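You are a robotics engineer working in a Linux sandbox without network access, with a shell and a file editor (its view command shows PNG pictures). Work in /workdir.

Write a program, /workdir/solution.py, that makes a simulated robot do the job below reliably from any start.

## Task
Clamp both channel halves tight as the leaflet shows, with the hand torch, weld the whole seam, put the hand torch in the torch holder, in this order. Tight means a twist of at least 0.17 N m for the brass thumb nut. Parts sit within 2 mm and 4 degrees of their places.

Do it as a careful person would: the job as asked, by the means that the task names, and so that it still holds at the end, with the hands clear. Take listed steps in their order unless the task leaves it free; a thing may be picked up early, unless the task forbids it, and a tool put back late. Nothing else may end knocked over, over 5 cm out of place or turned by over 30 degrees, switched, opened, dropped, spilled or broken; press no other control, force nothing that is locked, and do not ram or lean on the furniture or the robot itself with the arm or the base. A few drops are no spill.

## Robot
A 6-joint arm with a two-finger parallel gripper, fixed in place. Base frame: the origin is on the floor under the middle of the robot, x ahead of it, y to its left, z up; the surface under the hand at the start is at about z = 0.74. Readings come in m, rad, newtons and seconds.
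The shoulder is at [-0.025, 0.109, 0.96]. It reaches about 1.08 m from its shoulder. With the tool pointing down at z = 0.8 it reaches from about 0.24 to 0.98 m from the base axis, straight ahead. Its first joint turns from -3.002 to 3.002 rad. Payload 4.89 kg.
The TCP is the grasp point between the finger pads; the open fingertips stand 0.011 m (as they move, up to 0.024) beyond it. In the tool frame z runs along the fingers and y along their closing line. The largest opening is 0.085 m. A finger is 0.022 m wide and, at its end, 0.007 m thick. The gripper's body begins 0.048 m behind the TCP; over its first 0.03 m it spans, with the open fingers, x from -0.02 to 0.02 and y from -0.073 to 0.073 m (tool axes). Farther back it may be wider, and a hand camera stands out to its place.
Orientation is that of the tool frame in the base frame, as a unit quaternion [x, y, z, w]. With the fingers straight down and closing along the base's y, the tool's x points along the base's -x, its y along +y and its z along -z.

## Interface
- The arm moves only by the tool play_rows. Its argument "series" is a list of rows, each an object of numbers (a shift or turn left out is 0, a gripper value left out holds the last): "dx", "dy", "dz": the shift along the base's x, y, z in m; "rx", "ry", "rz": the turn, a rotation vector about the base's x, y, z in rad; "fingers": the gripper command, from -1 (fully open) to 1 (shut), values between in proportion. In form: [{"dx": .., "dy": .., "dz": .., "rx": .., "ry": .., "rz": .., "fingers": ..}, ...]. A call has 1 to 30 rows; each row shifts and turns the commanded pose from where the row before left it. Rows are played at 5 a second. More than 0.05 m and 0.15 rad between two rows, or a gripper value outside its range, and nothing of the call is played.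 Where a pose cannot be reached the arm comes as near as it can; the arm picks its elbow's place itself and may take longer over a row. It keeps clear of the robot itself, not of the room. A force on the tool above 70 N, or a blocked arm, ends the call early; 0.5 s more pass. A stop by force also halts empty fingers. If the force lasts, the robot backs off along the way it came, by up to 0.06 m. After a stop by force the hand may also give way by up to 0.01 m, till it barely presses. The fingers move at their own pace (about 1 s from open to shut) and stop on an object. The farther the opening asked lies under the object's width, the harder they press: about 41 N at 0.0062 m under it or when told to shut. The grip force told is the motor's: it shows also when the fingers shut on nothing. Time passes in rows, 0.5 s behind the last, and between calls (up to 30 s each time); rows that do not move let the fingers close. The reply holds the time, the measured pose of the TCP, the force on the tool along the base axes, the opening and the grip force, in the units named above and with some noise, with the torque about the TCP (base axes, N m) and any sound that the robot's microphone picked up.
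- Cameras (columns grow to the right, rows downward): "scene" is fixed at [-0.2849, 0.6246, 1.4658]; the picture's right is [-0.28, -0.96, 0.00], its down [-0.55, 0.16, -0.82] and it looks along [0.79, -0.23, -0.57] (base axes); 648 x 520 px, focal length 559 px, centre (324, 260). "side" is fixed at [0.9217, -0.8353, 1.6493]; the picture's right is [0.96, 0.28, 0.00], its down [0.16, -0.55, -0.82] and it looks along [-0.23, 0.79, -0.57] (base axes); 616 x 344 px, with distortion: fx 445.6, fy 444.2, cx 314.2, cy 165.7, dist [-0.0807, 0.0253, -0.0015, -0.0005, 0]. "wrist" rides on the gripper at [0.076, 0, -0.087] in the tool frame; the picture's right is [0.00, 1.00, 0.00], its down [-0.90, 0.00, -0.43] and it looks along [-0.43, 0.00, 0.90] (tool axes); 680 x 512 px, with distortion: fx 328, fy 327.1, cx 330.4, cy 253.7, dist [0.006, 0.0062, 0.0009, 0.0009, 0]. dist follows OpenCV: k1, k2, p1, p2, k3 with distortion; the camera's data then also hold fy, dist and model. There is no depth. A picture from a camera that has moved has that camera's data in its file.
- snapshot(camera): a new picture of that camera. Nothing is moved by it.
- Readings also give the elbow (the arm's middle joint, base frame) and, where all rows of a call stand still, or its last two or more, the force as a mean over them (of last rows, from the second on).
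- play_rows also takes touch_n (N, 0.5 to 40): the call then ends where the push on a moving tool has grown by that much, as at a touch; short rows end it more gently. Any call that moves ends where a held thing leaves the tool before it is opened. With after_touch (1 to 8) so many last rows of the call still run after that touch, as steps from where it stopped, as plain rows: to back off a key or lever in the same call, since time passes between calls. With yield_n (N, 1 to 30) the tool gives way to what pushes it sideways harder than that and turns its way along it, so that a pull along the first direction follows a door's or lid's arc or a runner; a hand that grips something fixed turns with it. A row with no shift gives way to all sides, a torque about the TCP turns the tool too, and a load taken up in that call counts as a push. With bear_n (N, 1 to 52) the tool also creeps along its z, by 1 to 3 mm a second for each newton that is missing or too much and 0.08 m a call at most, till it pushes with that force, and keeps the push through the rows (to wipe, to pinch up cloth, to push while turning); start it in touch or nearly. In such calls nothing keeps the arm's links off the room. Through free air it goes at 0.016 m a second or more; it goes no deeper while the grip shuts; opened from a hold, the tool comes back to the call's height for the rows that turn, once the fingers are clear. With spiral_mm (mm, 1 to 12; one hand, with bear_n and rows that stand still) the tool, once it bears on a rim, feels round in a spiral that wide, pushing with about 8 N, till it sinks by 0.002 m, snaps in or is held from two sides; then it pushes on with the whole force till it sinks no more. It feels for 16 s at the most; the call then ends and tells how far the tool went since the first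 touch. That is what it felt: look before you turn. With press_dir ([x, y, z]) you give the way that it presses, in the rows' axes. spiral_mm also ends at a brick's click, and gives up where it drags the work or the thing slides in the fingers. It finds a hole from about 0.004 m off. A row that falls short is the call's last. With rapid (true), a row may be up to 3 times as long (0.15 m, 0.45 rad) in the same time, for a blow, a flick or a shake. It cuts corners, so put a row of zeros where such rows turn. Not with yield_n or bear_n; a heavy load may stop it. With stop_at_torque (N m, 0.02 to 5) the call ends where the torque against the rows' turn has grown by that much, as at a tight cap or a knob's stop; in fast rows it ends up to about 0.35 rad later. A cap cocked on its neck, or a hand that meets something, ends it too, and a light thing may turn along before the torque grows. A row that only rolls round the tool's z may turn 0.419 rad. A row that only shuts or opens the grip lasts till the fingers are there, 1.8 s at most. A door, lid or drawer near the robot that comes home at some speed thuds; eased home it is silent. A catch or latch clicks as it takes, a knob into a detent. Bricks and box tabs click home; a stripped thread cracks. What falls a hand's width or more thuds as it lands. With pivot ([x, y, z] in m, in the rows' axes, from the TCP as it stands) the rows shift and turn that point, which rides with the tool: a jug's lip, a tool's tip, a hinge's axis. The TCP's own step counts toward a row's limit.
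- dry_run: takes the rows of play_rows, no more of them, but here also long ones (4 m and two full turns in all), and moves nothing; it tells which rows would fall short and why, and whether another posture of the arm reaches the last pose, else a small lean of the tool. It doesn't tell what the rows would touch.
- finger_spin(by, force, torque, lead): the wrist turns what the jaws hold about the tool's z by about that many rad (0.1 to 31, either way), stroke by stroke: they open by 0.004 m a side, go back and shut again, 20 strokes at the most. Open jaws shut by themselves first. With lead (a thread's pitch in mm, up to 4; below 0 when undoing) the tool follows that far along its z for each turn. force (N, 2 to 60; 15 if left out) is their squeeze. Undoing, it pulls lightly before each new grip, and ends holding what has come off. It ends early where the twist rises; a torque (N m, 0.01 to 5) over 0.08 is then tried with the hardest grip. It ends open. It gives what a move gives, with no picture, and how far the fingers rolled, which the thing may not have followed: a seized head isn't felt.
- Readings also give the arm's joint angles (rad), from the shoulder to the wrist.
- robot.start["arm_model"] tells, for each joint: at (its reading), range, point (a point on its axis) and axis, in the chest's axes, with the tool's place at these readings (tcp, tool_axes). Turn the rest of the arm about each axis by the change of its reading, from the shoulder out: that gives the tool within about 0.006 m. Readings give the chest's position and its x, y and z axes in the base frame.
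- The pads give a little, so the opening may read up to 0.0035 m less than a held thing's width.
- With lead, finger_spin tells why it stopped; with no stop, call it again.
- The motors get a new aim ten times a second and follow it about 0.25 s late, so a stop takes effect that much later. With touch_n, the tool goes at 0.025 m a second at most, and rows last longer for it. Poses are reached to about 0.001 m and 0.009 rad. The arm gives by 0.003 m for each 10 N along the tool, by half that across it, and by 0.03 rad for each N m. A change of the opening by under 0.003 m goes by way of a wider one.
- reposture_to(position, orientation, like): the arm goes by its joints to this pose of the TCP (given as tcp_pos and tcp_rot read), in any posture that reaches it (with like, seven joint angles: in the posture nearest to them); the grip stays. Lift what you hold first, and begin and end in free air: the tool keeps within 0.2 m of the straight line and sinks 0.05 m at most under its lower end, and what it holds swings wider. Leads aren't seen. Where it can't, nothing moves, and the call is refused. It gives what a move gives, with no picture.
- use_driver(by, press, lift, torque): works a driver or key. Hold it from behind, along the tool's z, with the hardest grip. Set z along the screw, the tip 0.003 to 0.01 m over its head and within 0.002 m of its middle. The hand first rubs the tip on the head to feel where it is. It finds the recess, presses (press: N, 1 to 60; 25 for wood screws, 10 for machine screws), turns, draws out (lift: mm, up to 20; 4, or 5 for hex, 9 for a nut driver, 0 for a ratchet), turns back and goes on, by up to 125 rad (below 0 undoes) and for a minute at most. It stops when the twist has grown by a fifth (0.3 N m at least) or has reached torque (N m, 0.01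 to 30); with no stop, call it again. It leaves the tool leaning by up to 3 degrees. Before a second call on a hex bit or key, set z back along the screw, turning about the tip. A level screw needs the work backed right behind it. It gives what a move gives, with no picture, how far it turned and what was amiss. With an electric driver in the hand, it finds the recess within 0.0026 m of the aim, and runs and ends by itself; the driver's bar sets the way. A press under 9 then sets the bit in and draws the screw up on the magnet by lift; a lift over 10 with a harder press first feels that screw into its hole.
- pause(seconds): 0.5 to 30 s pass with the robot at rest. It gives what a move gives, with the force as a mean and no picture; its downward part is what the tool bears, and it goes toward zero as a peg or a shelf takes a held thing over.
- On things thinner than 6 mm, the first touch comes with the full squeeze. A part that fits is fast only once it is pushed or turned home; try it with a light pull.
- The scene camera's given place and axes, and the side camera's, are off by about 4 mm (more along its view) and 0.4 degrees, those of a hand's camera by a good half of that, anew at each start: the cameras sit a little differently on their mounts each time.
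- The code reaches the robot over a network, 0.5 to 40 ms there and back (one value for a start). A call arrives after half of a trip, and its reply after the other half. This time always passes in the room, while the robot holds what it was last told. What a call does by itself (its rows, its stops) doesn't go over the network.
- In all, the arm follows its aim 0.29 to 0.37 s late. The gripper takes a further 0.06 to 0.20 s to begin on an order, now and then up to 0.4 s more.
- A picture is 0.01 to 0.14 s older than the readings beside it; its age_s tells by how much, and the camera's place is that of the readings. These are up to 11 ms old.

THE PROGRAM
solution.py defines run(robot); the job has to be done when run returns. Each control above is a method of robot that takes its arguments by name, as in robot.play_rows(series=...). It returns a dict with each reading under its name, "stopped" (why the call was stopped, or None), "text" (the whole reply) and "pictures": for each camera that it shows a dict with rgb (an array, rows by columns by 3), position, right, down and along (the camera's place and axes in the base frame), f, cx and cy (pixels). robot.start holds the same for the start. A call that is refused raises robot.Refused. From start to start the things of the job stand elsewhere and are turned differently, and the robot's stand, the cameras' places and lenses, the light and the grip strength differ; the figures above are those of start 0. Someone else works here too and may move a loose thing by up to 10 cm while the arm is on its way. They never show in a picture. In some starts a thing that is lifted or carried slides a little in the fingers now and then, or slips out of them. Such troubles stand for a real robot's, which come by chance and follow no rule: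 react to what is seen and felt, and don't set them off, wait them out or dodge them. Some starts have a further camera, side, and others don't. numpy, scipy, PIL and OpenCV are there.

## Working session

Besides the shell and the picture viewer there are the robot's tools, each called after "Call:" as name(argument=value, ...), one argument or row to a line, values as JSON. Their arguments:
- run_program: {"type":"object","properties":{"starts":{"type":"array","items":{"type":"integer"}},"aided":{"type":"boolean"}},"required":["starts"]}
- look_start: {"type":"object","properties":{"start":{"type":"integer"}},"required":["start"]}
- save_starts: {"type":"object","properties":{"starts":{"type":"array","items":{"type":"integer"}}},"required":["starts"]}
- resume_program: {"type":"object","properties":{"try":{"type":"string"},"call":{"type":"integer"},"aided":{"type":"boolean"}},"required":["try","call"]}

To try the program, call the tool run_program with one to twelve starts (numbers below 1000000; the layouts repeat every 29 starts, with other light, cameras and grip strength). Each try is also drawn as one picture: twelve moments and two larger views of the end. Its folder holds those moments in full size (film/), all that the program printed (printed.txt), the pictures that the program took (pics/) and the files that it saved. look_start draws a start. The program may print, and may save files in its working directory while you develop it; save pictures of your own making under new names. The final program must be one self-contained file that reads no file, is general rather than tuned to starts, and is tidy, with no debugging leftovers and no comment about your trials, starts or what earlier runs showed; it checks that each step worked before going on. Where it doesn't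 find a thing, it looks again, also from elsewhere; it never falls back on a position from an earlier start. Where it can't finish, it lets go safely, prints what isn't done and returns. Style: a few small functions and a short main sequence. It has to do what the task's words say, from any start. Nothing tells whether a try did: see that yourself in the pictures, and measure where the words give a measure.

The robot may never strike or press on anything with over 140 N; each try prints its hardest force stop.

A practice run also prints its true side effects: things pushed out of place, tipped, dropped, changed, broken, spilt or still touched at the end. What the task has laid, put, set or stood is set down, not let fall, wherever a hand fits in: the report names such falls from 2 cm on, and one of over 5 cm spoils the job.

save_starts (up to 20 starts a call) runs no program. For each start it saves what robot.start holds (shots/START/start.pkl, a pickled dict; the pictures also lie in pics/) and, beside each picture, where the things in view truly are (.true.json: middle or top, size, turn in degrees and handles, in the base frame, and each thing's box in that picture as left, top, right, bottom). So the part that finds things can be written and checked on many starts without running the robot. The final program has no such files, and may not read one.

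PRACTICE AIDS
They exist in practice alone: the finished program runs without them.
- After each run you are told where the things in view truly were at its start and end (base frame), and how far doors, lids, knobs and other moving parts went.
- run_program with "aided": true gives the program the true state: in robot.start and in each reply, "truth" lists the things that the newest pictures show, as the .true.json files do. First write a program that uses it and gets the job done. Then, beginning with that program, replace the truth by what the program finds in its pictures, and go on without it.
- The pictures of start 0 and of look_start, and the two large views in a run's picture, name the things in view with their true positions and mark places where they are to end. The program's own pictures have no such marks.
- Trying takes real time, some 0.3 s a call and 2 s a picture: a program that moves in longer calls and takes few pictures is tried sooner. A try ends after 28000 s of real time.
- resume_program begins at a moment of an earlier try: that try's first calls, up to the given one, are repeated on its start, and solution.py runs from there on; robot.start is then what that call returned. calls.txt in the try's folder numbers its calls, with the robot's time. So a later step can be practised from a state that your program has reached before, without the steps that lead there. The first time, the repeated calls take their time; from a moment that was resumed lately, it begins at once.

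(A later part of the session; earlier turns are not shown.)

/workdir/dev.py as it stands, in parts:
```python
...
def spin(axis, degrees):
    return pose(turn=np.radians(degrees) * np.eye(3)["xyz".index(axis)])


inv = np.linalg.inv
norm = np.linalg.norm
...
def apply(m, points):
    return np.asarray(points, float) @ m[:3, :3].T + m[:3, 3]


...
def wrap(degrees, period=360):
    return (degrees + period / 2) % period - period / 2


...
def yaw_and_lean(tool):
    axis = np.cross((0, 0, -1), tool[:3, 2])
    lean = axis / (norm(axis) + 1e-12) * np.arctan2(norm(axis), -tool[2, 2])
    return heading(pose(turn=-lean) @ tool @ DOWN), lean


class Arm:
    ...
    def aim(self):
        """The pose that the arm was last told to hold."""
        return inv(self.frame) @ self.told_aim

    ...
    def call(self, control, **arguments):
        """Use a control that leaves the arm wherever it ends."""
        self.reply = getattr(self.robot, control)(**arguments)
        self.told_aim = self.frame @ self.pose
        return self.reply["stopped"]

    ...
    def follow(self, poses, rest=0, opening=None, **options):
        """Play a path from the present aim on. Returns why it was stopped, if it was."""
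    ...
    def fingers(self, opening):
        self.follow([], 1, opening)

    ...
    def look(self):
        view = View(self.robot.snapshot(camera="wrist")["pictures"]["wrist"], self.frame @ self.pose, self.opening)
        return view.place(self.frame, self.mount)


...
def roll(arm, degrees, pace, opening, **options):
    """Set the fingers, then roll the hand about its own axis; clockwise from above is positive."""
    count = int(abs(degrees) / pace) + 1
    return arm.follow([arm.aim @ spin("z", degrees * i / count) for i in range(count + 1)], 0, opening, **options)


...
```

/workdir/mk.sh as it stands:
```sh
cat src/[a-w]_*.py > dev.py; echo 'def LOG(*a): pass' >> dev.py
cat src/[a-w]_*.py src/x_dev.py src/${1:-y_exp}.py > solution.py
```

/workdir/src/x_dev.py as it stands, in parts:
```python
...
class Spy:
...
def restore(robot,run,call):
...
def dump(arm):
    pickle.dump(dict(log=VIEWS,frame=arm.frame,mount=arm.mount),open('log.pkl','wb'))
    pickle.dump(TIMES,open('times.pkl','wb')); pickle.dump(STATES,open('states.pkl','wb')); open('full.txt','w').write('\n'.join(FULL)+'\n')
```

```bash
cd /workdir && cat src/g_hand.py src/h_jig.py src/i_nuts.py src/j_weld.py src/x_dev.py
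```

```text
# ---------------------------------------------------------------- picking and placing

def pick(arm, parts, part, grasp, opening):
    """Look once more from just above, come in along the fingers, close them on the part and lift it."""
    view = look_from(arm, part.where @ grasp.hold @ shift(z=-HOVER), obstacles(parts), opening)
    if not still_there(part, parts, [view]):
        raise Trouble(f"the {part.shape.name} has moved")
    tool = part.where @ grasp.hold
    arm.align(tool @ shift(z=-22))
    if arm.move(tool, 5, touch_n=10):
        raise Trouble(f"the fingers met something by the {part.shape.name}")
    LOG("at grasp", difference(arm.pose, tool), arm.force)
    part.grip, part.grasp = inv(arm.pose) @ part.where, grasp
    part.grip[1, 3] = inv(grasp.hold)[1, 3]
    arm.fingers(0)
    arm.held, part.views, part.place = part, [], None
    check_held(arm)
    arm.follow(arm.line(arm.aim, shift(z=10) @ arm.aim, 5) + [shift(z=10) @ arm.aim @ shift(z=-12)], 1)
    LOG("lifted", arm.opening, arm.force)
    check_held(arm)


def check_held(arm):
    if abs(arm.opening - arm.held.grasp.width + 0.5) > min(3, 0.55 * arm.held.grasp.width):
        raise Trouble(f"the {arm.held.shape.name} is not in the fingers")


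def carry(arm, parts, where):
    """Take the held part to a pose in the air, and measure how it lies in the fingers there."""
    part = arm.held
    travel(arm, where @ inv(part.grip), obstacles(parts, part), rest=2)
    check_held(arm)
    level = shift(*arm.pose[:3, 3]) @ spin("z", yaw_and_lean(arm.pose)[0])
    views, expected = [arm.look().place(arm.frame @ level, arm.mount)], inv(level) @ arm.pose @ part.grip
    tried = []
    for slide, sink in itertools.product((0, 3, -3, 6, -6, 10, -10), (0, 4)):
        slid = bool(slide or sink)
        looseness = np.array([3, 0.5, 2, 0.1, 3, 1] if slid else [1, 0.5, 0.001, 0.001, 0.001, 1])
        found = fit(part.shape, shift(slide, 0, -sink) @ expected, views, looseness, (), FINE)
        tried.append((agreement(part.shape, found, views) - 0.07 * slid, found))
    score, found = max(tried, key=lambda t: t[0])
    LOG("in hand", difference(found, expected), score, tried[0][0])
    if score > 0.4:
        part.grip = inv(arm.pose) @ level @ found


def release(arm, opening):
    """Open the fingers and draw them back."""
    part, arm.held = arm.held, None
    part.where = arm.pose @ part.grip
    arm.fingers(opening)
    arm.move(arm.aim @ shift(z=-HOVER), 15, rest=2)


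def set_down(arm, parts, where, opening):
    """Lower the held part till it touches the bench, let go and see where it has come to rest."""
    part = arm.held
    carry(arm, parts, shift(z=14) @ where)
    arm.move(shift(z=-6) @ where @ inv(part.grip), 2, touch_n=4)
    LOG("set down", difference(arm.pose @ part.grip, where), arm.force)
    release(arm, opening)
    part.where = at_rest(part.shape, part.where)
    part.views = [arm.look()]
    if part.shape.is_round:
        inspect(arm, parts, part)
    elif not still_there(part, parts, part.views):
        raise Trouble(f"the {part.shape.name} did not stay where it was put")


def restage(arm, parts, part):
    """Move a part to a free place on the bench, turning it toward upright on the way."""
    boxes = obstacles(parts, part)
    choices = options(arm, part.shape, part.where, boxes, lambda grasp: landing(part.shape, grasp)[0])
    for grasp, opening in itertools.islice(choices, 5):
        with contextlib.suppress(Unreachable):
            where, wide = free_pose(arm, part, grasp, boxes)
            LOG("restage", part.shape.name, part.at, tilt_of(part.where), "lean", np.degrees(yaw_and_lean(part.where @ grasp.hold)[1]), grasp.width, opening, "to", where[:3, 3], tilt_of(where))
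            pick(arm, parts, part, grasp, opening)
            break
    else:
        raise Trouble(f"the {part.shape.name} cannot be reached")
    set_down(arm, parts, where, wide)


def direct_grasp(arm, parts, part, goals):
    """A grasp that suits both the part where it lies and one of its goals, or None."""
    boxes = obstacles(parts, part)
    choices = options(arm, part.shape, part.where, boxes, if_square) if tilt_of(part.where) < 4 else ()
    for grasp, opening in itertools.islice(choices, 12):
        if grasp.cost > 30:
            return None
        if goals is None:
            return grasp, opening, None, None
        for goal in sorted(goals, key=lambda g: abs(wrap(yaw_and_lean(g @ grasp.hold)[0] - arm.bearing(g[:3, 3])))):
            gap, wide = best_opening(arm, part.shape, goal, grasp, boxes)
            if gap > 0.5:
                return grasp, opening, goal, wide
    return None


def fetch(arm, parts, shape, goals):
    """Take a free part of this shape in a grasp that suits a goal. Returns that goal and the opening there."""
    free = [part for part in parts if part.shape is shape and part.place is None]
    if not free:
        raise Trouble(f"no {shape.name} is in sight")
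    part = min(free, key=lambda p: norm(p.at))
    if shape.is_round:
        inspect(arm, parts, part)
    for _ in range(6):
        plan = direct_grasp(arm, parts, part, goals)
        if plan:
            pick(arm, parts, part, *plan[:2])
            return plan[2:]
        restage(arm, parts, part)
    raise Trouble(f"the {shape.name} cannot be brought upright")


def clear_jig(arm, parts):
    """Take everything off the jig that does not belong there yet."""
    for part in sorted(parts, key=lambda p: -p.at[2]):
        over = (abs(apply(part.where, part.shape.points)[:, :2]) < PLATE[1][:2] - 4).all(1)
        if part.place is None and over.any():
            if part.shape.is_round:
                inspect(arm, parts, part)
            restage(arm, parts, part)


# ---------------------------------------------------------------- setting up the jig

class Place:
    """Where a part belongs on the jig, and from how high above it the part has to be guided in."""

    def __init__(self, shape, where, rim):
        self.shape, self.where, self.rim = shape, where, rim
        self.goals = [where] if shape is HALF else [where, where @ spin("z", 180)]


NUT_SEAT = 39
PLACES = ([Place(COPPER, shift(z=10), 10)]
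          + [Place(STOP, shift(0, HOLE_Y * j, 22.5), 8) for j in (1, -1)]
          + [Place(HALF, shift(0, 27.5 * j, 31) @ spin("z", 90 - 90 * j), 15) for j in (1, -1)]
          + [Place(BAR, shift(0, STUD_Y * j, 24), 20) for j in (1, -1)]
          + [Place(NUT, shift(STUD_X * i, STUD_Y * j, NUT_SEAT), 8) for j in (1, -1) for i in (1, -1)])


def height_over(arm, goal):
    """How far the held part is above its goal, the give of the arm aside."""
    return (arm.pose @ arm.held.grip)[2, 3] - goal[2, 3]


def feel_in(arm, goal, rim, spiral):
    """Bear the held part on its place and feel round till it sinks in."""
    arm.align(shift(z=rim + 2) @ goal @ inv(arm.held.grip))
    return arm.follow([], 5, bear_n=10, spiral_mm=spiral)


def lay_against_stop(arm, goal, rim, spiral):
    """Lower a channel half clear of its stop, draw it out against the stop and let it down."""
    outward = 2.5 * goal[:3, 1]
    arm.align(shift(*-outward) @ shift(z=rim + 3) @ goal @ inv(arm.held.grip))
    if not arm.move(shift(z=1.5 - rim) @ arm.aim, 3, touch_n=5):
        arm.move(shift(*1.6 * outward) @ arm.aim, 1, touch_n=3)
        arm.move(shift(z=-8) @ arm.aim, 1, touch_n=6)
    LOG("laid", difference(arm.pose @ arm.held.grip, goal))
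    if height_over(arm, goal) > 1.5:
        arm.follow([], 5, bear_n=8, spiral_mm=spiral)


def check_seated(arm, parts, part, goal):
    """Make sure by looking that a part sits in its place; from a second side too if in doubt."""
    views, others = [arm.look()], screens(goal[:3, 3], parts, part)
    for _ in range(2):
        where = fit(part.shape, goal, views, LEVEL, others, SEARCH[2:])
        free = fit(part.shape, where, views, np.array([5, 5, 5, 0.3, 3, 3]), others, FINE)
        miss, score = difference(where, goal), agreement(part.shape, where, views, others)
        LOG("seated", miss, score, difference(free, goal))
        if score > 0.6 and norm(miss[:2]) < 1.7 and abs(miss[5]) < 2 and abs(free[2, 3] - goal[2, 3]) < 1.8:
            part.where = where
            return
        yaws = yaw_and_lean(arm.pose)[0] + np.array([90, -90, 60, -60])
        tool = viewpoint(arm, apply(goal, part.shape.points[::9]), obstacles(parts), 35, 200, yaws)
        views.append(look_from(arm, tool, obstacles(parts)))
    raise Trouble(f"the {part.shape.name} does not sit in its place")


def install(arm, parts, place):
    """Fetch a part and seat it on the jig."""
    goal, opening = fetch(arm, parts, place.shape, place.goals)
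    part, guide = arm.held, lay_against_stop if place.shape is HALF else feel_in
    for spiral in (3, 6):
        carry(arm, parts, shift(z=place.rim + 7) @ goal)
        guide(arm, goal, place.rim, spiral)
        LOG("guided", difference(arm.pose @ part.grip, goal), arm.force)
        check_held(arm)
        if height_over(arm, goal) < (1.8 if place.shape is HALF else 3):
            release(arm, opening)
            check_seated(arm, parts, part, goal)
            part.place = place
            return
        arm.move(shift(z=place.rim + 7 - height_over(arm, goal)) @ arm.aim, 5)
    raise Trouble(f"the {place.shape.name} does not go in")




# ---------------------------------------------------------------- the nuts

TIGHT = 0.27
PITCH = 1.25
STROKE = 280


def over_nut(arm, nut):
    """The hand's pose round a nut on its stud, wound back for a stroke."""
    return hand_pose(nut.at + (0, 0, tip_reach(22) - 2.5), arm.easy_yaw(nut.at) + STROKE / 2)


def roll(arm, degrees, pace, opening, **options):
    """Set the fingers, then roll the hand about its own axis; clockwise from above is positive."""
    count = int(abs(degrees) / pace) + 1
    return arm.follow([arm.aim @ spin("z", degrees * i / count) for i in range(count + 1)], 0, opening, **options)


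def stroke(arm, nut, degrees, pace, opening, torque):
    """Turn a nut clockwise by one stroke, open and wind back. Returns the twist, if that ended the stroke."""
    before = yaw_and_lean(arm.pose)[0]
    stopped = roll(arm, degrees, pace, opening, stop_at_torque=torque)
    turned, twist = (before - yaw_and_lean(arm.pose)[0] + 20) % 360 - 20, arm.reply["moment"][2]
    LOG("stroke", turned, twist, arm.opening, arm.force, arm.pose[:3, 3], stopped)
    if abs(arm.opening - 21.5) > 3:
        raise Trouble("the nut is not between the fingers")
    arm.held, nut.where = None, shift(z=-PITCH * turned / 360) @ nut.where
    nut.where[2, 3] = max(nut.at[2], NUT_SEAT)
    roll(arm, -turned, 23.5, 31)
    arm.move(over_nut(arm, nut))
    return twist if stopped else None


def nut_gap(arm, parts, nut):
    """See how far a nut on its stud is above its seat."""
    views, others = [arm.look()], screens(nut.at, parts, nut)
    upright = np.array([0.1, 0.1, 10, 0.001, 0.001, 0.001])
    tried = [fit(NUT, shift(*nut.at[:2], NUT_SEAT + z), views, upright, others, FINE) for z in range(0, 11, 2)]
    score, where = max(((agreement(NUT, w, views, others), w) for w in tried), key=lambda t: t[0])
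    LOG("nut gap", where[:3, 3], score, nut.at, arm.pose[:3, 3])
    if score < 0.4:
        raise Trouble("the nut is not on its stud")
    nut.where = shift(*nut.at[:2], where[2, 3])
    return where[2, 3] - NUT_SEAT


def start_nut(arm, parts, place):
    """Fetch a nut, feel it on to its stud and give it the first turns."""
    fetch(arm, parts, NUT, None)
    nut = arm.held
    wound = arm.easy_yaw(place.where[:3, 3]) + STROKE / 2
    goal = place.where @ spin("z", wound - yaw_and_lean(nut.grasp.hold)[0])
    for spiral in (3, 5):
        carry(arm, parts, shift(z=place.rim + 7) @ goal)
        caught = feel_in(arm, goal, place.rim, spiral)
        LOG("guided", difference(arm.pose @ nut.grip, goal), arm.force)
        check_held(arm)
        if caught and abs(height_over(arm, goal) - place.rim + 1) < 3:
            break
        arm.move(shift(z=8) @ arm.aim, 5)
    else:
        raise Trouble("the nut does not find its stud")
    nut.where = shift(z=place.rim - 0.5) @ place.where
    arm.move(hand_pose(arm.pose[:3, 3] - (0, 0, 1), wound))
    for _ in range(3):
        stroke(arm, nut, STROKE, 23.5, 19, 0.15)
    if not 1.5 < nut_gap(arm, parts, nut) < place.rim - 1.3:
        raise Trouble("the nut has not caught its thread")
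    nut.place = place
    return nut


def reach_for_nut(arm, parts, nut):
    """Bring the open fingers round a nut on its stud."""
    tool = over_nut(arm, nut)
    if norm(arm.pose[:2, 3] - tool[:2, 3]) > 3 or arm.pose[2, 3] > tool[2, 3] + 3:
        travel(arm, tool @ shift(z=-20), obstacles(parts), 31, rest=1)
        if arm.move(tool, 5, touch_n=10):
            raise Trouble("the fingers met something by the nut")


def run_down(arm, parts, nut):
    """Turn a nut down till it nearly touches the bar; any farther and it would lever the bar's other end up."""
    reach_for_nut(arm, parts, nut)
    for _ in range(3):
        degrees = 360 * (nut.at[2] - NUT_SEAT - 0.6) / PITCH
        count = int(degrees / STROKE) + 1
        for _ in range(count):
            stroke(arm, nut, degrees / count, 23.5, 19, 0.15)
        if nut_gap(arm, parts, nut) < 1.2:
            return
    raise Trouble("the nut does not run down")


def tighten(arm, parts, nut):
    """Turn a nut, slowly and with the hardest grip, till its twist is well over what the task asks."""
    reach_for_nut(arm, parts, nut)
    for _ in range(8):
        twist = stroke(arm, nut, 165, 6, 0, TIGHT)
        if twist is not None:
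            if nut_gap(arm, parts, nut) > 1.5:
                raise Trouble("the nut binds above its seat")
            return
    raise Trouble("the nut does not come tight")


# ---------------------------------------------------------------- welding

TORCH_HOME = shift(345, -70.5, 15)
LABEL = Shape("torch", [prism(oblong(14, 18.2), 147.9, 148, 1.5, shift(y=6.3))], [box(-18, 18, -19.5, 30.5, 88, 148)],
              is_yellow, steepest=0.7)
TORCH_HOLD = hand_pose((0, 10, 117 + tip_reach(36)), 90)
SEAM_END, SEAM_TOP = 85, PLATE_TOP + SHEET


import pickle,os,time
np.set_printoptions(precision=2,suppress=True,linewidth=200)
TIMES=[]; VIEWS=[]; TAG=['']; CALLS=[0]; FULL=[]
def LOG(*a):
    s=' '.join(f'{x:.2f}' if isinstance(x,(float,np.floating)) else str(x) for x in a)
    FULL.append(f'[{CALLS[0]}] '+s)
class Spy:
    def __init__(s,r): s._r=r; s.start=r.start; s.Refused=r.Refused
    def __getattr__(s,n):
        f=getattr(s._r,n)
        def g(**k):
            t0=time.time(); r=f(**k); CALLS[0]+=1; TIMES.append((CALLS[0],n,round(time.time()-t0,2),r.get('clock')))
            if n!='snapshot':
                extra=[l for l in r['text'].split('\n') if not l.startswith(('joints allow','clock','tcp_','contact_force','moment','gripper_w','grasp_f','joint an','elbow','chest','mean force'))]
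                o={a:b for a,b in k.items() if a!='series'}
                if (o and 'touch_n' not in o) or r['stopped'] or extra: LOG('  >',n,o,'t',r.get('clock'),'F',r['contact_force'],'M',r['moment'],'w',r['gripper_width'],'|',' / '.join(extra)[:420])
            return r
        return g
def _look(self):
    rep=self.robot.snapshot(camera="wrist"); pic=rep["pictures"]["wrist"]
    d={k:v for k,v in pic.items() if k!='rgb'}; d['png']=cv2.imencode('.png',pic['rgb'])[1]
    VIEWS.append(dict(pic=d,tool=self.frame@self.pose,opening=self.opening,truth=rep.get('truth'),tag=(CALLS[0],TAG[0])))
    return View(pic,self.frame@self.pose,self.opening).place(self.frame,self.mount)
Arm.look=_look
STATES={}; T0=time.time()
def checkpoint(arm,parts,name):
    STATES[CALLS[0]]=dict(arm={k:v for k,v in arm.__dict__.items() if k not in('robot','reply','held')},parts=[(p.shape.name,dict({k:v for k,v in p.__dict__.items() if k not in('shape','views','grasp')},views=[],place=PLACES.index(p.place) if p.place else None,gi=GRASPS[p.shape].index(p.grasp) if getattr(p,'grasp',None) else None)) for p in parts],held=parts.index(arm.held) if arm.held else None)
    LOG('== checkpoint',name,'cpu',time.process_time(),'wall',time.time()-T0,'sim',arm.reply.get('clock'))
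def restore(robot,run,call):
    st=pickle.load(open(f'/workdir/runs/{run}/states.pkl','rb'))[call]; CALLS[0]=call
    arm=Arm.__new__(Arm); arm.__dict__.update(st['arm']); arm.robot=robot; arm.reply=robot.start
    parts=[]
    for n,dd in st['parts']:
        p=Part([k for k in KINDS if k.name==n][0],dd['where']); p.__dict__.update(dd); parts.append(p)
        if dd.get('place') is not None: p.place=PLACES[dd['place']]
        if dd.get('gi') is not None: p.grasp=GRASPS[p.shape][dd['gi']]
    arm.held=None if st['held'] is None else parts[st['held']]
    return arm,parts
def dump(arm):
    pickle.dump(dict(log=VIEWS,frame=arm.frame,mount=arm.mount),open('log.pkl','wb'))
    pickle.dump(TIMES,open('times.pkl','wb')); pickle.dump(STATES,open('states.pkl','wb')); open('full.txt','w').write('\n'.join(FULL)+'\n')
```

```bash
cd /workdir && cat src/y_tmp.py src/y_exp.py src/y_base.py; ls runs; ls start0 start0/pics; cat runs/010_start14/full.txt | tail -80 | cut -c1-520
```

```text
def run(robot):
    robot=Spy(robot); arm,parts=restore(robot,'010_start14',160); CALLS[0]=250; arm.told_aim=arm.frame@arm.pose
    def tell(s):
        r=arm.reply; arm.look(); o=[]
        for t in VIEWS[-1]['truth']:
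            p=apply(inv(arm.frame),1e3*np.array(t.get('centre',t.get('top'))))
            if 'nut' in t['name'] and norm(p[:2]-(-105,24))<5: o=[p,t['yaw']]
        print(s,'yaw',round(yaw_and_lean(arm.pose)[0],1),r['moment'],r['grasp_force'],r['gripper_width'],r['stopped'],o)
    try:
        tell('start')
        for k in range(2):
            for i in range(3):
                roll(arm,90,6,0,stop_at_torque=0.27); tell('slow')
            roll(arm,-270,23.5,31); tell('back')
        arm.fingers(0); tell('shut')
        roll(arm,90,3,None,stop_at_torque=0.27); tell('slower')
        roll(arm,90,20,None,stop_at_torque=0.27); tell('fast')
        arm.call('finger_spin',by=6,force=60,torque=0.27,lead=1.25); print(arm.reply['text'][-200:]); tell('spin')
    finally: dump(arm)
def survey(arm):
    views=find_jig(arm)
    for x,y in ((-300,-70),(-300,-300),(0,-300),(250,-260),(450,-200),(450,-40),(220,-20),(0,30)):
        views.append(look_from(arm,camera_at(arm,x,y,350),STATION+CLUTTER))
    parts=[]; discover(parts,views)
    for p in parts: LOG(p.shape.name,p.at,heading(p.where),p.score)
    return parts
def put(arm,parts,part,goals,rim,**kw):
    TAG[0]=part.shape.name
    boxes=obstacles(parts,part)
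    for grasp,opening in options(arm,part,boxes,[g for g in GRASPS[part.shape] if g.square and g.width<50]):
        ok=[g for g in goals if best_opening(arm,g,part.shape,grasp,boxes)[0]>0.5]
        if ok: break
    else: raise Trouble('no grasp')
    goal=min(ok,key=lambda g:abs(wrap(heading(g)-heading(part.where))))
    view=look_from(arm,part.where@grasp.hold@shift(z=-60),obstacles(parts))
    w=fit(part.shape,part.where,[view],LEVEL,screens(part.at,[p for p in parts if p is not part]))
    LOG('hover',w[:3,3]-part.at,heading(w)-heading(part.where),agreement(part.shape,w,[view])); part.where=w
    grab(arm,parts,part,grasp,opening)
    travel(arm,shift(z=rim+8)@goal@inv(part.grip),boxes,rest=2)
    in_hand(arm)
    checkpoint(arm,parts,'over '+part.shape.name)
    if part.shape is HALF:
        inward=shift(y=-2.5*np.sign(goal[1,3]))
        align(arm,inward@shift(z=rim+2)@goal@inv(part.grip))
        arm.move(shift(z=-rim)@arm.aim,3,touch_n=5)
        LOG('down',(inv(goal)@arm.pose@part.grip)[:3,3],arm.force)
        arm.move(inv(inward)@inv(inward)@arm.aim,1,touch_n=4)
        LOG('out',(inv(goal)@arm.pose@part.grip)[:3,3],arm.force)
        arm.move(shift(z=-6)@arm.aim,1,touch_n=6)
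    else:
        align(arm,shift(z=rim+1.5)@goal@inv(part.grip))
        arm.follow([],5,bear_n=10,spiral_mm=3)
    e=inv(goal)@arm.pose@part.grip
    LOG('seated',e[:3,3],np.degrees(turn_of(e)),arm.force)
    arm.look()
    if part.shape is NUT: return
    let_go(arm,best_opening(arm,goal,part.shape,grasp,boxes)[1])
    arm.follow([],2,85)
    view=arm.look(); w=fit(part.shape,part.where,[view],SLIDING,screens(part.at,[p for p in parts if p is not part])); e=inv(goal)@w
    LOG('check',e[:3,3],np.degrees(turn_of(e)),agreement(part.shape,w,[view])); part.placed=True
    checkpoint(arm,parts,'placed '+part.shape.name)
def free(parts,shape): return [p for p in parts if p.shape is shape and not p.placed][0]
def both(m): return [m,m@spin('z',180)]
def run(robot):
    robot=Spy(robot); arm=Arm(robot)
    try:
        parts=survey(arm); checkpoint(arm,parts,'survey')
        put(arm,parts,free(parts,COPPER),both(shift(z=10)),10)
        for j in (1,-1): put(arm,parts,free(parts,STOP),both(shift(0,HOLE_Y*j,22.5)),8)
        for j in (1,-1): put(arm,parts,free(parts,HALF),[shift(0,27.5*j,31)@spin('z',90-90*j)],16)
        for j in (1,-1): put(arm,parts,free(parts,BAR),both(shift(0,24*j,24)),20)
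    finally: dump(arm)
def survey(arm):
    views=find_jig(arm)
    for x,y in ((-300,-70),(-300,-300),(0,-300),(250,-260),(450,-200),(450,-40),(220,-20),(0,30)):
        views.append(look_from(arm,camera_at(arm,x,y,350),STATION+CLUTTER))
    parts=[]; discover(parts,views)
    for p in parts: LOG(p.shape.name,p.at,heading(p.where),p.score)
    return parts
def put(arm,parts,part,goals,rim,**kw):
    TAG[0]=part.shape.name
    boxes=obstacles(parts,part)
    for grasp,opening in options(arm,part,boxes,[g for g in GRASPS[part.shape] if g.square and g.width<50]):
        ok=[g for g in goals if best_opening(arm,g,part.shape,grasp,boxes)[0]>0.5]
        if ok: break
    else: raise Trouble('no grasp')
    goal=min(ok,key=lambda g:abs(wrap(heading(g)-heading(part.where))))
    view=look_from(arm,part.where@grasp.hold@shift(z=-60),obstacles(parts))
    w=fit(part.shape,part.where,[view],LEVEL,screens(part.at,[p for p in parts if p is not part]))
    LOG('hover',w[:3,3]-part.at,heading(w)-heading(part.where),agreement(part.shape,w,[view])); part.where=w
    grab(arm,parts,part,grasp,opening)
    travel(arm,shift(z=rim+8)@goal@inv(part.grip),boxes,rest=2)
    in_hand(arm)
    checkpoint(arm,parts,'over '+part.shape.name)
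    if part.shape is HALF:
        inward=shift(y=-2.5*np.sign(goal[1,3]))
        align(arm,inward@shift(z=rim+2)@goal@inv(part.grip))
        arm.move(shift(z=-rim)@arm.aim,3,touch_n=5)
        LOG('down',(inv(goal)@arm.pose@part.grip)[:3,3],arm.force)
        arm.move(inv(inward)@inv(inward)@arm.aim,1,touch_n=4)
        LOG('out',(inv(goal)@arm.pose@part.grip)[:3,3],arm.force)
        arm.move(shift(z=-6)@arm.aim,1,touch_n=6)
    else:
        align(arm,shift(z=rim+1.5)@goal@inv(part.grip))
        arm.follow([],5,bear_n=10,spiral_mm=3)
    e=inv(goal)@arm.pose@part.grip
    LOG('seated',e[:3,3],np.degrees(turn_of(e)),arm.force)
    arm.look()
    if part.shape is NUT: return
    let_go(arm,best_opening(arm,goal,part.shape,grasp,boxes)[1])
    arm.follow([],2,85)
    view=arm.look(); w=fit(part.shape,part.where,[view],SLIDING,screens(part.at,[p for p in parts if p is not part])); e=inv(goal)@w
    LOG('check',e[:3,3],np.degrees(turn_of(e)),agreement(part.shape,w,[view])); part.placed=True
    checkpoint(arm,parts,'placed '+part.shape.name)
def free(parts,shape): return [p for p in parts if p.shape is shape and not p.placed][0]
def both(m): return [m,m@spin('z',180)]
003_start4
004_start4
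005_start13
005_start2
006_start1
006_start20
006_start23
006_start24
006_start25
006_start9
007_start14
008_start14
009_start14
010_start14
011_start14
012_start14
start0:
pics

start0/pics:
000_scene.json
000_scene.png
000_side.json
000_side.png
000_wrist.json
000_wrist.png
[181]   > finger_spin {'by': np.float64(21.438243016327274), 'force': 15, 'torque': 0.26, 'lead': 1.25} t 428.70 F [0.3, 0.0, 0.6] M [0.04, -0.03, 0.01] w 0.03 | fingers rolled: 18.151 / strokes: 7
[182] nut gap [104.93  24.08  40.75] 0.59 [104.53  22.6   63.06]
[183]   > finger_spin {'by': np.float64(4.757767779086252), 'force': 15, 'torque': 0.26, 'lead': 1.25} t 456.70 F [-0.5, 0.4, -0.5] M [-0.01, 0.0, 0.01] w 0.03 | fingers rolled: 4.765 / strokes: 3
[184] nut gap [105.    24.01  39.47] 0.63 [104.32  22.67  62.26]
[187] inspect [  91.56 -155.63    9.  ] 0.00 0.81
[189] inspect [  91.11 -155.79    9.  ] 0.00 0.75
[191] still there thumb nut [ 0.08  0.18 -0.    0.   -0.    0.  ] 0.79
[192] align [-0.97  0.64 -0.06 -0.18  0.11  0.  ]
[193] align [-0.48 -0.14  0.15 -0.34  0.08  0.  ]
[194] at grasp [ 0.42  0.04 -0.06  0.3  -0.2   0.  ] [ 1.34 -0.49 -0.1 ]
[196] lifted 21.80 [-0.07  0.64 -0.2 ]
[198] in hand [-0.16 -0.29  0.   -0.    0.   -0.  ] 0.53 0.53
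[199] align [ 0.84 -0.66 -0.19  0.24 -0.03  0.04]
[200] align [ 0.27  0.19 -0.49  0.24 -0.03  0.04]
[201]   > play_rows {'bear_n': 10, 'spiral_mm': 3} t 494.60 F [1.0, -0.9, 0.5] M [-0.07, -0.04, -0.04] w 0.02 | the tool went since the first touch: [0.0002, 0.0003, -0.0016] / stopped in row 5: it sank and bears again, or is held from two sides; the commanded pose is now the measured one
[201] guided [ 0.25  0.66  5.71  0.02 -0.55 -3.66] [0.31 0.3  6.96]
[202]   > finger_spin {'by': 13, 'force': 15, 'torque': 0.26, 'lead': 1.25} t 545.00 F [0.7, 0.4, -0.2] M [0.0, -0.02, -0.01] w 0.03 | fingers rolled: 13.003 / strokes: 6
[203] nut gap [-104.95   23.92   44.21] 0.61 [-105.47   23.27   65.04]
[204]   > finger_spin {'by': 31, 'force': 15, 'torque': 0.26, 'lead': 1.25} t 608.10 F [-0.6, 0.2, -0.1] M [-0.01, 0.03, 0.01] w 0.03 | fingers rolled: 17.977 / strokes: 7
[205] nut gap [-104.98   24.09   40.81] 0.60 [-105.12   22.63   61.94]
[206]   > finger_spin {'by': 31, 'force': 15, 'torque': 0.26, 'lead': 1.25} t 665.90 F [-0.3, -0.6, 0.0] M [-0.07, 0.02, -0.04] w 0.03 | fingers rolled: 10.105 / strokes: 6 / stopped: the twist at the wrist rose to the torque asked for
[207] nut gap [-104.99   23.95   39.32] 0.63 [-105.12   23.62   61.64]
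[210] align [-0.73  0.6   0.6  -0.14 -0.05 -0.14]
[211] align [-0.67  0.67 -0.5  -0.14 -0.05 -0.14]
[212] align [-0.67  0.67 -0.5  -0.14 -0.05 -0.14]
[213] align [ 0.04 -0.32 -0.3  -0.14 -0.05  0.44]
[215]   > finger_spin {'by': 31, 'force': 15, 'torque': 0.26, 'lead': 1.25} t 700.80 F [-0.3, 0.1, 0.5] M [0.03, 0.0, -0.05] w 0.03 | fingers rolled: 3.264 / strokes: 4 / stopped: the twist at the wrist rose to the torque asked for
[216] nut gap [105.03  24.01  38.92] 0.60 [104.82  23.31  61.96]
[219] align [ 0.46  0.35 -0.67  0.24 -0.07  0.01]
[221]   > finger_spin {'by': 31, 'force': 15, 'torque': 0.26, 'lead': 1.25} t 762.60 F [0.3, -0.6, 0.9] M [-0.03, 0.02, 0.01] w 0.03 | fingers rolled: 6.667 / strokes: 8 / stopped: the twist at the wrist rose to the torque asked for
[222] nut gap [-104.91   24.01   38.79] 0.67 [-105.12   23.05   62.34]
[223] == checkpoint clamped cpu 16.97 wall 693.35 sim 764.20
[225] inspect [ 198.3  -179.07    9.  ] 0.00 0.75
[227] inspect [ 198.1  -179.18    9.  ] 0.00 0.66
[229] still there thumb nut [ 0.05  0.35 -0.    0.   -0.   -0.  ] 0.81
[230] align [ 0.25  0.4  -0.12 -0.02  0.14  0.24]
[231] align [ 0.25  0.4  -0.02 -0.02  0.14  0.24]
[232] align [ 0.25  0.4  -0.02 -0.02  0.14 -0.23]
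[233] align [-0.74  0.26  0.08 -0.02  0.14 -0.23]
[234] at grasp [-0.47 -0.76 -0.42  0.22 -0.31  0.24] [-0.21  0.07  0.7 ]
[236] lifted 21.50 [-0.71 -0.14  0.1 ]
[238] in hand [ 0.16 -0.21  0.    0.    0.   -0.  ] 0.56 0.56
[239] align [ 0.65 -0.09 -0.24 -0.12  0.04 -0.1 ]
[240] align [ 0.58 -0.16 -0.24 -0.22  0.09 -0.1 ]
[241]   > play_rows {'bear_n': 10, 'spiral_mm': 3} t 806.90 F [-1.0, 0.9, 0.1] M [0.0, -0.01, -0.05] w 0.02 | the tool went since the first touch: [-0.0007, -0.0006, -0.0019] / stopped in row 5: it sank and bears again, or is held from two sides; the commanded pose is now the measured one
[241] guided [ 0.18 -0.55  5.67  0.67  0.51 -0.68] [ 1.47 -1.44  7.35]
[242]   > finger_spin {'by': 13, 'force': 15, 'torque': 0.26, 'lead': 1.25} t 857.40 F [0.5, 0.5, 0.0] M [0.02, 0.02, -0.02] w 0.03 | fingers rolled: 13.003 / strokes: 6
[243] nut gap [105.03 -24.06  44.21] 0.63 [105.11 -25.05  65.23]
[244]   > finger_spin {'by': np.float64(22.148497495656553), 'force': 15, 'torque': 0.26, 'lead': 1.25} t 921.20 F [-0.4, 0.4, -0.2] M [0.01, 0.03, 0.01] w 0.03 | fingers rolled: 18.151 / strokes: 7
[245] nut gap [104.95 -23.95  40.45] 0.55 [104.54 -25.76  62.63]
[246]   > finger_spin {'by': np.float64(3.2899053983066593), 'force': 15, 'torque': 0.26, 'lead': 1.25} t 948.70 F [-0.1, 0.0, 0.1] M [-0.03, 0.0, 0.0] w 0.03 | fingers rolled: 3.281 / strokes: 3
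[247] nut gap [105.09 -24.05  39.81] 0.59 [104.47 -25.55  62.33]
[250] inspect [433.39  20.59   9.  ] 0.00 0.78
[252] inspect [433.23  20.92   9.  ] 0.00 0.80
[254] still there thumb nut [-0.35  0.39 -0.    0.   -0.    0.  ] 0.77
[255] align [0.38 0.85 1.07 0.03 0.25 0.01]
[256] align [ 0.73 -0.35 -0.12  0.31 -0.19 -0.1 ]
[257] align [-0.26  0.5   0.48 -0.24  0.01 -0.1 ]
[258] at grasp [-0.28  0.47  0.38 -0.24  0.01 -0.1 ] [0.35 0.21 0.2 ]
[260] lifted 21.50 [ 0.49  0.07 -0.  ]
[262] in hand [-0.53 -0.36  0.    0.    0.   -0.  ] 0.61 0.61
[263] align [ 0.42 -0.21 -0.05  0.02 -0.2   0.03]
[264]   > play_rows {'bear_n': 10, 'spiral_mm': 3} t 989.00 F [1.1, 0.4, 0.8] M [0.0, 0.0, -0.06] w 0.02 | the tool went since the first touch: [-0.0002, -0.0001, -0.0008] / stopped in row 5: it sank and bears again, or is held from two sides; the commanded pose is now the measured one
[264] guided [ 0.43 -0.04  7.34  1.16 -0.44 -1.56] [-0.98 -0.8   7.03]
[265]   > finger_spin {'by': 13, 'force': 15, 'torque': 0.26, 'lead': 1.25} t 1039.50 F [0.1, 0.2, -0.2] M [-0.02, 0.0, -0.02] w 0.03 | fingers rolled: 13.003 / strokes: 6
[266] nut gap [-105.04  -24.     44.29] 0.62 [-105.11  -24.88   67.62]
[267]   > finger_spin {'by': 31, 'force': 15, 'torque': 0.26, 'lead': 1.25} t 1103.40 F [0.0, 0.3, -0.2] M [0.0, -0.01, 0.0] w 0.03 | fingers rolled: 17.977 / strokes: 7
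[268] nut gap [-104.99  -23.94   40.68] 0.60 [-105.11  -25.73   64.72]
[269]   > finger_spin {'by': 31, 'force': 15, 'torque': 0.26, 'lead': 1.25} t 1174.60 F [0.9, -0.6, -1.2] M [0.0, 0.01, 0.0] w 0.03 | fingers rolled: 11.292 / strokes: 7
[270] nut gap [-105.    -24.     39.12] 0.61 [-105.33  -25.67   62.72]
[271]   > finger_spin {'by': 31, 'force': 15, 'torque': 0.26, 'lead': 1.25} t 1203.20 F [0.7, 0.1, 0.1] M [-0.01, 0.04, -0.01] w 0.03 | fingers rolled: 3.194 / strokes: 4 / stopped: the twist at the wrist rose to the torque asked for
[272] nut gap [-104.95  -24.04   39.31] 0.63 [-105.32  -25.24   63.02]
[275] align [-0.51 -0.12 -0.47  0.27 -0.02 -0.15]
[277]   > finger_spin {'by': 31, 'force': 15, 'torque': 0.26, 'lead': 1.25} t 1248.60 F [0.0, 0.4, 0.1] M [0.02, -0.01, 0.0] w 0.03 | fingers rolled: 6.615 / strokes: 5 / stopped: the twist at the wrist rose to the torque asked for
[278] nut gap [104.99 -24.01  39.2 ] 0.59 [104.76 -24.85  61.53]
[281] align [ 0.54 -0.94 -0.59  0.13 -0.03  0.04]
[282] align [-0.1   0.12  0.51  0.24 -0.07  0.04]
[284]   > finger_spin {'by': 31, 'force': 15, 'torque': 0.26, 'lead': 1.25} t 1303.30 F [-1.0, 0.8, -0.6] M [0.03, 0.0, 0.0] w 0.03 | fingers rolled: 5.341 / strokes: 7 / stopped: the twist at the wrist rose to the torque asked for
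[285] nut gap [-104.99  -23.94   39.37] 0.63 [-105.04  -25.11   59.92]
[286] == checkpoint clamped cpu 32.60 wall 1468.65 sim 1305.00
```

View /workdir/start0/pics/000_scene.png

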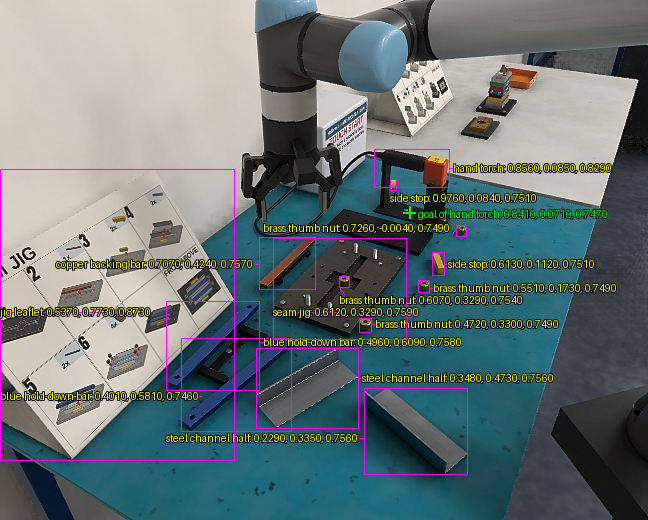

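```bash
cd /workdir && cat runs/012_start14/printed.txt | cut -c1-300; ls runs/012_start14; tail -60 runs/011_start14/full.txt | cut -c1-330
```

```text
start yaw -135.8 [-0.04, -0.02, 0.01] 0.1 0.0307 None [array([-105.29,   23.44,   38.64]), -90.0]
slow yaw 134.2 [-0.15, 0.07, 0.01] 26.2 0.0217 None [array([-105.29,   23.44,   38.64]), -180.0]
slow yaw 44.4 [-0.06, 0.0, 0.13] 26.8 0.0213 None [array([-105.29,   23.44,   38.64]), 105.0]
slow yaw -45.3 [0.0, -0.01, 0.12] 27.2 0.0222 None [array([-105.29,   23.44,   38.64]), 58.0]
back yaw -135.4 [0.04, -0.03, 0.03] 0.2 0.0307 None [array([-105.29,   23.44,   38.64]), 58.0]
slow yaw -158.4 [0.03, 0.01, -0.01] 26.7 0.0218 stopped in row 6: the torque grew by the amount asked; the commanded pose is now the measured one [array([-105.29,   23.44,   38.64]), 57.0]
slow yaw 112.4 [0.03, 0.08, 0.11] 27.1 0.0212 None [array([-105.29,   23.44,   38.64]), 54.0]
slow yaw 22.3 [0.0, -0.05, 0.15] 26.6 0.0212 None [array([-105.29,   23.44,   38.64]), 53.0]
back yaw -102.2 [0.0, 0.02, 0.0] 0.1 0.0316 None [array([-105.29,   23.44,   38.64]), 53.0]
shut yaw -102.4 [0.0, 0.01, 0.02] 26.8 0.0213 None [array([-105.29,   23.44,   38.64]), 53.0]
slower yaw 168.6 [-0.01, -0.01, 0.21] 27.1 0.0217 None [array([-105.29,   23.44,   38.64]), 52.0]
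fast yaw 78.1 [-0.1, -0.04, 0.18] 26.9 0.0217 None [array([-105.29,   23.44,   38.64]), 51.0]
0.0, 1.698, 2.307, 1.569, -0.22]
elbow: [0.2465, 0.1534, 1.3062]
chest position: [-0.0001, 0.0, 0.9598]
chest axes: [[1.0, 0.0, 0.0], [0.0, 1.0, 0.0], [0.0, 0.0, 1.0]]
fingers rolled: 6.004
strokes: 4
spin yaw 94.8 [0.02, -0.02, 0.0] 0.1 0.0327 None [array([-105.29,   23.44,   38.64]), 49.0]
calls.txt
film
film.png
full.txt
log.pkl
pics
printed.txt
solution.py
states.pkl
times.pkl
[186] stroke 280.10 0.02 21.30 [ 1.27 -1.84 -0.1 ] [104.96  23.17  65.36] None
[189] nut gap [105.05  23.98  43.79] 0.67 [105.    24.    43.58] [105.03  23.81  65.55]
[190]   > play_rows {'stop_at_torque': 0.15} t 345.50 F [-0.3, -1.0, 0.4] M [-0.05, 0.05, 0.01] w 0.02 | 
[190] stroke 241.21 0.01 21.40 [ 0.5  -0.92  0.4 ] [105.38  22.75  65.06] None
[193]   > play_rows {'stop_at_torque': 0.15} t 352.90 F [-1.1, -1.7, -0.6] M [-0.05, 0.02, 0.02] w 0.02 | 
[193] stroke 241.34 0.02 21.20 [ 0.42 -1.98 -0.6 ] [104.96  23.03  64.56] None
[196]   > play_rows {'stop_at_torque': 0.15} t 360.60 F [-1.0, -2.3, -0.7] M [-0.04, 0.01, 0.01] w 0.02 | 
[196] stroke 241.59 0.01 21.10 [ 0.92 -2.33 -0.7 ] [105.03  23.1   63.66] None
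[199]   > play_rows {'stop_at_torque': 0.15} t 368.20 F [-2.1, -1.9, -0.3] M [-0.08, 0.01, 0.04] w 0.02 | 
[199] stroke 241.70 0.04 21.20 [-0.14 -2.83 -0.3 ] [104.96  23.45  62.96] None
[202]   > play_rows {'stop_at_torque': 0.15} t 375.50 F [-2.8, -2.1, 0.1] M [-0.03, 0.01, 0.0] w 0.02 | 
[202] stroke 241.30 0.00 21.40 [-0.49 -3.46  0.11] [105.17  23.09  61.56] None
[205] nut gap [105.06  24.    39.24] 0.63 [105.   24.   39.6] [105.1   23.45  61.56]
[208] inspect [  90.82 -156.06    9.  ] 0.00 0.76
[210] inspect [  91.14 -156.03    9.  ] 0.00 0.74
[212] still there thumb nut [-0.08  0.44 -0.    0.   -0.   -0.  ] 0.79
[213] align [ 0.35  0.83 -1.06  0.01 -0.01  0.11]
[214] align [-0.78  0.27  0.15  0.11 -0.07  0.11]
[215] align [ 0.71 -0.37  0.14  0.11 -0.07  0.11]
[216] align [-0.42 -0.65 -0.05  0.11 -0.07  0.11]
[217] at grasp [ 0.33 -0.19 -0.16 -0.09  0.46  0.11] [-0.42 -0.42 -0.1 ]
[219] lifted 22.10 [ 0.49  0.07 -0.1 ]
[221] in hand [-1.92 -0.26 -0.    0.    0.   -0.  ] 0.57 0.57
[222] align [-0.55  0.45 -0.09  0.18  0.02 -0.2 ]
[223]   > play_rows {'bear_n': 10, 'spiral_mm': 3} t 420.90 F [-0.8, 0.7, 0.0] M [0.0, -0.01, -0.06] w 0.02 | the tool went since the first touch: [-0.0001, -0.0003, -0.0004] / stopped in row 5: it sank and bears again, or is held from two sides; the commanded pose is now the measured one
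[223] guided [ 0.46 -0.02  7.33  0.83  0.18 -0.65] [ 0.2  -0.7   7.05]
[225]   > play_rows {'stop_at_torque': 0.15} t 425.00 F [2.2, -0.8, -0.1] M [0.03, -0.02, 0.0] w 0.02 | 
[225] stroke 279.84 0.00 21.50 [ 2.12  0.99 -0.1 ] [-104.98   22.64   67.84] None
[228]   > play_rows {'stop_at_torque': 0.15} t 433.00 F [-1.2, -2.8, 0.2] M [-0.05, 0.0, 0.02] w 0.02 | 
[228] stroke 280.35 0.02 21.00 [ 1.13 -2.83  0.2 ] [-105.12   22.92   66.74] None
[231]   > play_rows {'stop_at_torque': 0.15} t 440.70 F [-3.4, -0.8, -0.6] M [0.0, 0.07, 0.0] w 0.02 | 
[231] stroke 280.46 0.00 21.20 [-1.84 -2.97 -0.59] [-105.12   23.2    65.84] None
[234] nut gap [-105.04   23.99   44.02] 0.64 [-105.     24.     43.58] [-105.19   24.26   65.84]
[235]   > play_rows {'stop_at_torque': 0.15} t 448.70 F [-2.2, 2.1, -0.2] M [0.04, 0.07, 0.03] w 0.02 | 
[235] stroke 255.02 0.03 21.00 [-3.04 -0.07 -0.2 ] [-105.62   23.13   64.94] None
[238]   > play_rows {'stop_at_torque': 0.15} t 456.40 F [-2.8, -2.8, 0.2] M [-0.09, 0.02, 0.0] w 0.02 | 
[238] stroke 255.21 0.00 21.30 [ 0.   -3.96  0.21] [-104.77   22.84   64.54] None
[241]   > play_rows {'stop_at_torque': 0.15} t 463.80 F [-4.0, -3.6, 0.3] M [-0.12, 0.07, 0.0] w 0.02 | 
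[241] stroke 254.70 0.00 21.40 [-0.28 -5.37  0.31] [-104.34   22.56   63.64] None
[244]   > play_rows {'stop_at_torque': 0.15} t 471.80 F [-4.1, -2.1, -0.1] M [-0.06, 0.06, 0.02] w 0.02 | 
[244] stroke 254.70 0.02 21.20 [-1.41 -4.38 -0.09] [-104.91   23.12   62.94] None
[247]   > play_rows {'stop_at_torque': 0.15} t 479.70 F [-1.2, -2.9, 0.1] M [-0.09, 0.02, 0.04] w 0.02 | 
[247] stroke 254.86 0.04 21.40 [ 1.2 -2.9  0.1] [-104.77   22.98   62.04] None
[250] nut gap [-105.02   24.06   39.83] 0.62 [-105.    24.    39.6] [-105.41   24.89   61.94]
[251]   > play_rows {'stop_at_torque': 0.27} t 491.20 F [-0.2, 2.2, 0.0] M [0.03, 0.03, 0.04] w 0.02 | 
[251] stroke 164.95 0.04 21.20 [-1.7   1.41 -0.  ] [-104.77   23.69   61.54] None
[254]   > play_rows {'stop_at_torque': 0.27} t 504.80 F [0.1, 0.0, -0.5] M [-0.01, 0.02, 0.01] w 0.02 | 
[254] stroke 164.72 0.01 21.70 [ 0.07  0.07 -0.5 ] [-104.91   23.4    61.54] None
[257]   > play_rows {'stop_at_torque': 0.27} t 517.90 F [0.8, -0.5, 0.1] M [0.01, -0.03, 0.06] w 0.02 | 
[257] stroke 164.84 0.06 21.60 [0.92 0.21 0.1 ] [-104.84   23.9    60.94] None
[260]   > play_rows {'stop_at_torque': 0.27} t 531.50 F [0.5, -1.5, 0.1] M [-0.02, -0.02, 0.06] w 0.02 | 
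[260] stroke 164.49 0.06 21.40 [ 1.41 -0.71  0.1 ] [-105.27   23.62   61.34] None
[263]   > play_rows {'stop_at_torque': 0.27} t 544.80 F [-0.1, -1.3, 0.4] M [0.03, 0.04, 0.09] w 0.02 | 
[263] stroke 164.84 0.09 22.00 [ 0.85 -0.99  0.4 ] [-105.2    23.54   60.94] None
[266]   > play_rows {'stop_at_torque': 0.27} t 559.00 F [-0.6, -1.0, -0.1] M [0.0, 0.02, 0.08] w 0.02 | 
[266] stroke 164.38 0.08 21.90 [ 0.28 -1.13 -0.1 ] [-104.98   23.62   60.64] None
[269]   > play_rows {'stop_at_torque': 0.27} t 573.40 F [0.6, -0.2, -0.3] M [0.02, 0.01, 0.11] w 0.02 | 
[269] stroke 164.61 0.11 21.90 [ 0.57  0.28 -0.3 ] [-105.05   23.4    60.84] None
[272]   > play_rows {'stop_at_torque': 0.27} t 586.20 F [0.0, -0.3, -0.2] M [0.09, 0.02, 0.1] w 0.02 | 
[272] stroke 164.60 0.10 22.20 [ 0.21 -0.21 -0.2 ] [-104.77   23.83   60.74] None
```

```bash
cd /workdir && cat > src/y_tmp.py <<'EOF'
def run(robot):
    robot=Spy(robot); arm,parts=restore(robot,'010_start14',160); CALLS[0]=250; arm.told_aim=arm.frame@arm.pose
    def nut():
        arm.look()
        for t in VIEWS[-1]['truth']:
            p=apply(inv(arm.frame),1e3*np.array(t.get('centre',t.get('top'))))
            if 'nut' in t['name'] and norm(p[:2]-(-105,24))<5: return t['yaw']
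    def steps(n,deg):
        o=[]
        for i in range(n):
            arm.follow([arm.aim@spin('z',deg)]); o.append((arm.reply['moment'][2],arm.opening))
        print('M',[round(100*a) for a,b in o],'w',[round(10*b-200) for a,b in o],'nut',nut())
    try:
        for s in (0.5,3):
            o=[]
            for i in range(6): arm.call('pause',seconds=s); o.append(arm.reply['moment'][2])
            print(s,o)
        print([k for k in arm.reply])
        print(nut()); arm.fingers(0)
        roll(arm,90,10,None); print(nut())
        for k in range(5): steps(10,3)
        roll(arm,-240,23.5,31); arm.fingers(0)
        for k in range(3): steps(12,2)
        for T in (0.2,0.22,0.24,0.26):
            y=yaw_and_lean(arm.pose)[0]; s=roll(arm,40,2,None,stop_at_torque=T); o=[arm.reply['moment'][2]]
            for i in range(4): arm.call('pause',seconds=0.5); o.append(arm.reply['moment'][2])
            print(T,round(wrap(y-yaw_and_lean(arm.pose)[0])),bool(s),o,nut())
            roll(arm,-20,23.5,31); arm.fingers(0)
    finally: dump(arm)
EOF
sh mk.sh y_tmp
```

```text
(no output)
```

Call:
resume_program(
  try="011_start14",
  call=250,
  aided=true,
)

```text
start 14: the program ran to its end; ended at 643 s after 144 calls; force stops 0; side effects: seam nut is still touched; picture: runs/013_start14/film.png
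truly, at the start (base frame, m): copper backing bar middle [0.637, 0.495, 0.757], turned -45.0 degrees; side stop middle [0.482, 0.291, 0.751], turned 132.0 degrees; steel channel half middle [0.269, 0.457, 0.756], turned 69.0 degrees; blue hold-down bar middle [0.388, 0.643, 0.758], turned -45.0 degrees; side stop middle [0.682, 0.007, 0.751], turned -112.0 degrees; steel channel half middle [0.345, 0.575, 0.756], turned -45.0 degrees; blue hold-down bar middle [0.425, 0.679, 0.758], turned -45.0 degrees; brass thumb nut middle [0.495, 0.225, 0.749], turned -32.0 degrees; brass thumb nut middle [0.554, 0.133, 0.749], turned 62.0 degrees; brass thumb nut middle [0.368, 0.377, 0.749], turned 158.0 degrees; brass thumb nut middle [0.862, 0.108, 0.749], turned -57.0 degrees; hand torch middle [0.786, 0.156, 0.829], turned -45.0 degrees; seam jig middle [0.541, 0.399, 0.759], turned -45.0 degrees; torch holder top [0.771, 0.141, 0.747], turned -45.0 degrees
truly, at the end (base frame, m): copper backing bar middle [0.54, 0.4, 0.75], turned -45.0 degrees; side stop middle [0.497, 0.355, 0.759], turned 135.0 degrees; steel channel half middle [0.561, 0.419, 0.771], turned -45.0 degrees; blue hold-down bar middle [0.558, 0.416, 0.764], turned -45.0 degrees; side stop middle [0.585, 0.444, 0.758], turned -45.0 degrees; steel channel half middle [0.521, 0.38, 0.771], turned 135.0 degrees; blue hold-down bar middle [0.524, 0.381, 0.764], turned 135.0 degrees; brass thumb nut middle [0.484, 0.491, 0.779], turned 55.0 degrees; brass thumb nut middle [0.554, 0.133, 0.749], turned 62.0 degrees; brass thumb nut middle [0.632, 0.342, 0.779], turned 55.0 degrees; brass thumb nut middle [0.862, 0.108, 0.749], turned -57.0 degrees; hand torch middle [0.786, 0.156, 0.829], turned -45.0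 degrees; seam jig middle [0.541, 0.399, 0.759], turned -45.0 degrees; torch holder top [0.771, 0.141, 0.747], turned -45.0 degrees; jig leaflet middle [0.465, 0.833, 0.873], turned -44.0 degrees; hand torch cable middle [0.851, 0.403, 0.773]
0.5 [0.02, -0.04, 0.0, 0.02, 0.01, 0.02]
3 [0.05, -0.01, 0.0, 0.03, -0.02, 0.0]
['stopped', 'text', 'clock', 'tcp_pos', 'tcp_rot', 'contact_force', 'mean force', 'moment', 'gripper_width', 'grasp_force', 'joint angles', 'elbow', 'chest position', 'chest axes', 'truth', 'pictures']
-90.0
-180.0
M [4, 7, 5, 1, 1, 3, 0, 5, 3, 0] w [19, 19, 19, 19, 19, 19, 19, 19, 19, 19] nut 151.0
M [4, 4, 5, 4, 3, 3, 2, 2, 4, 4] w [19, 19, 19, 19, 19, 19, 19, 19, 19, 19] nut 124.0
M [5, 3, 0, 2, 8, 7, 5, 7, 11, 15] w [19, 14, 14, 13, 13, 13, 13, 13, 13, 13] nut 105.0
M [13, 11, 14, 19, 19, 21, 23, 18, 14, 7] w [13, 13, 13, 17, 17, 17, 17, 17, 23, 23] nut 86.0
M [14, 9, 10, 4, 4, 11, 17, 10, 21, 26] w [23, 23, 23, 18, 18, 12, 12, 17, 17, 17] nut 79.0
M [12, 16, 14, 8, 22, 18, 22, 17, 17, 18, 14, 15] w [17, 17, 17, 17, 17, 17, 17, 17, 17, 20, 20, 20] nut 64.0
M [7, 3, 9, 7, 2, 4, 5, 10, 18, 20, 21, 17] w [20, 20, 20, 14, 14, 14, 14, 14, 14, 16, 16, 16] nut 61.0
M [26, 19, 17, 16, 16, 12, 12, 9, 9, 7, 1, 2] w [16, 16, 18, 18, 18, 18, 18, 18, 18, 16, 16, 16] nut 58.0
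0.2 7 True [-0.03, 0.01, -0.01, 0.01, 0.04] 58.0
0.22 21 True [-0.02, 0.0, 0.01, 0.04, 0.0] 57.0
0.24 22 True [-0.02, -0.01, 0.06, 0.01, 0.09] 56.0
0.26 40 False [0.05, 0.01, -0.02, 0.01, -0.02] 55.0
```

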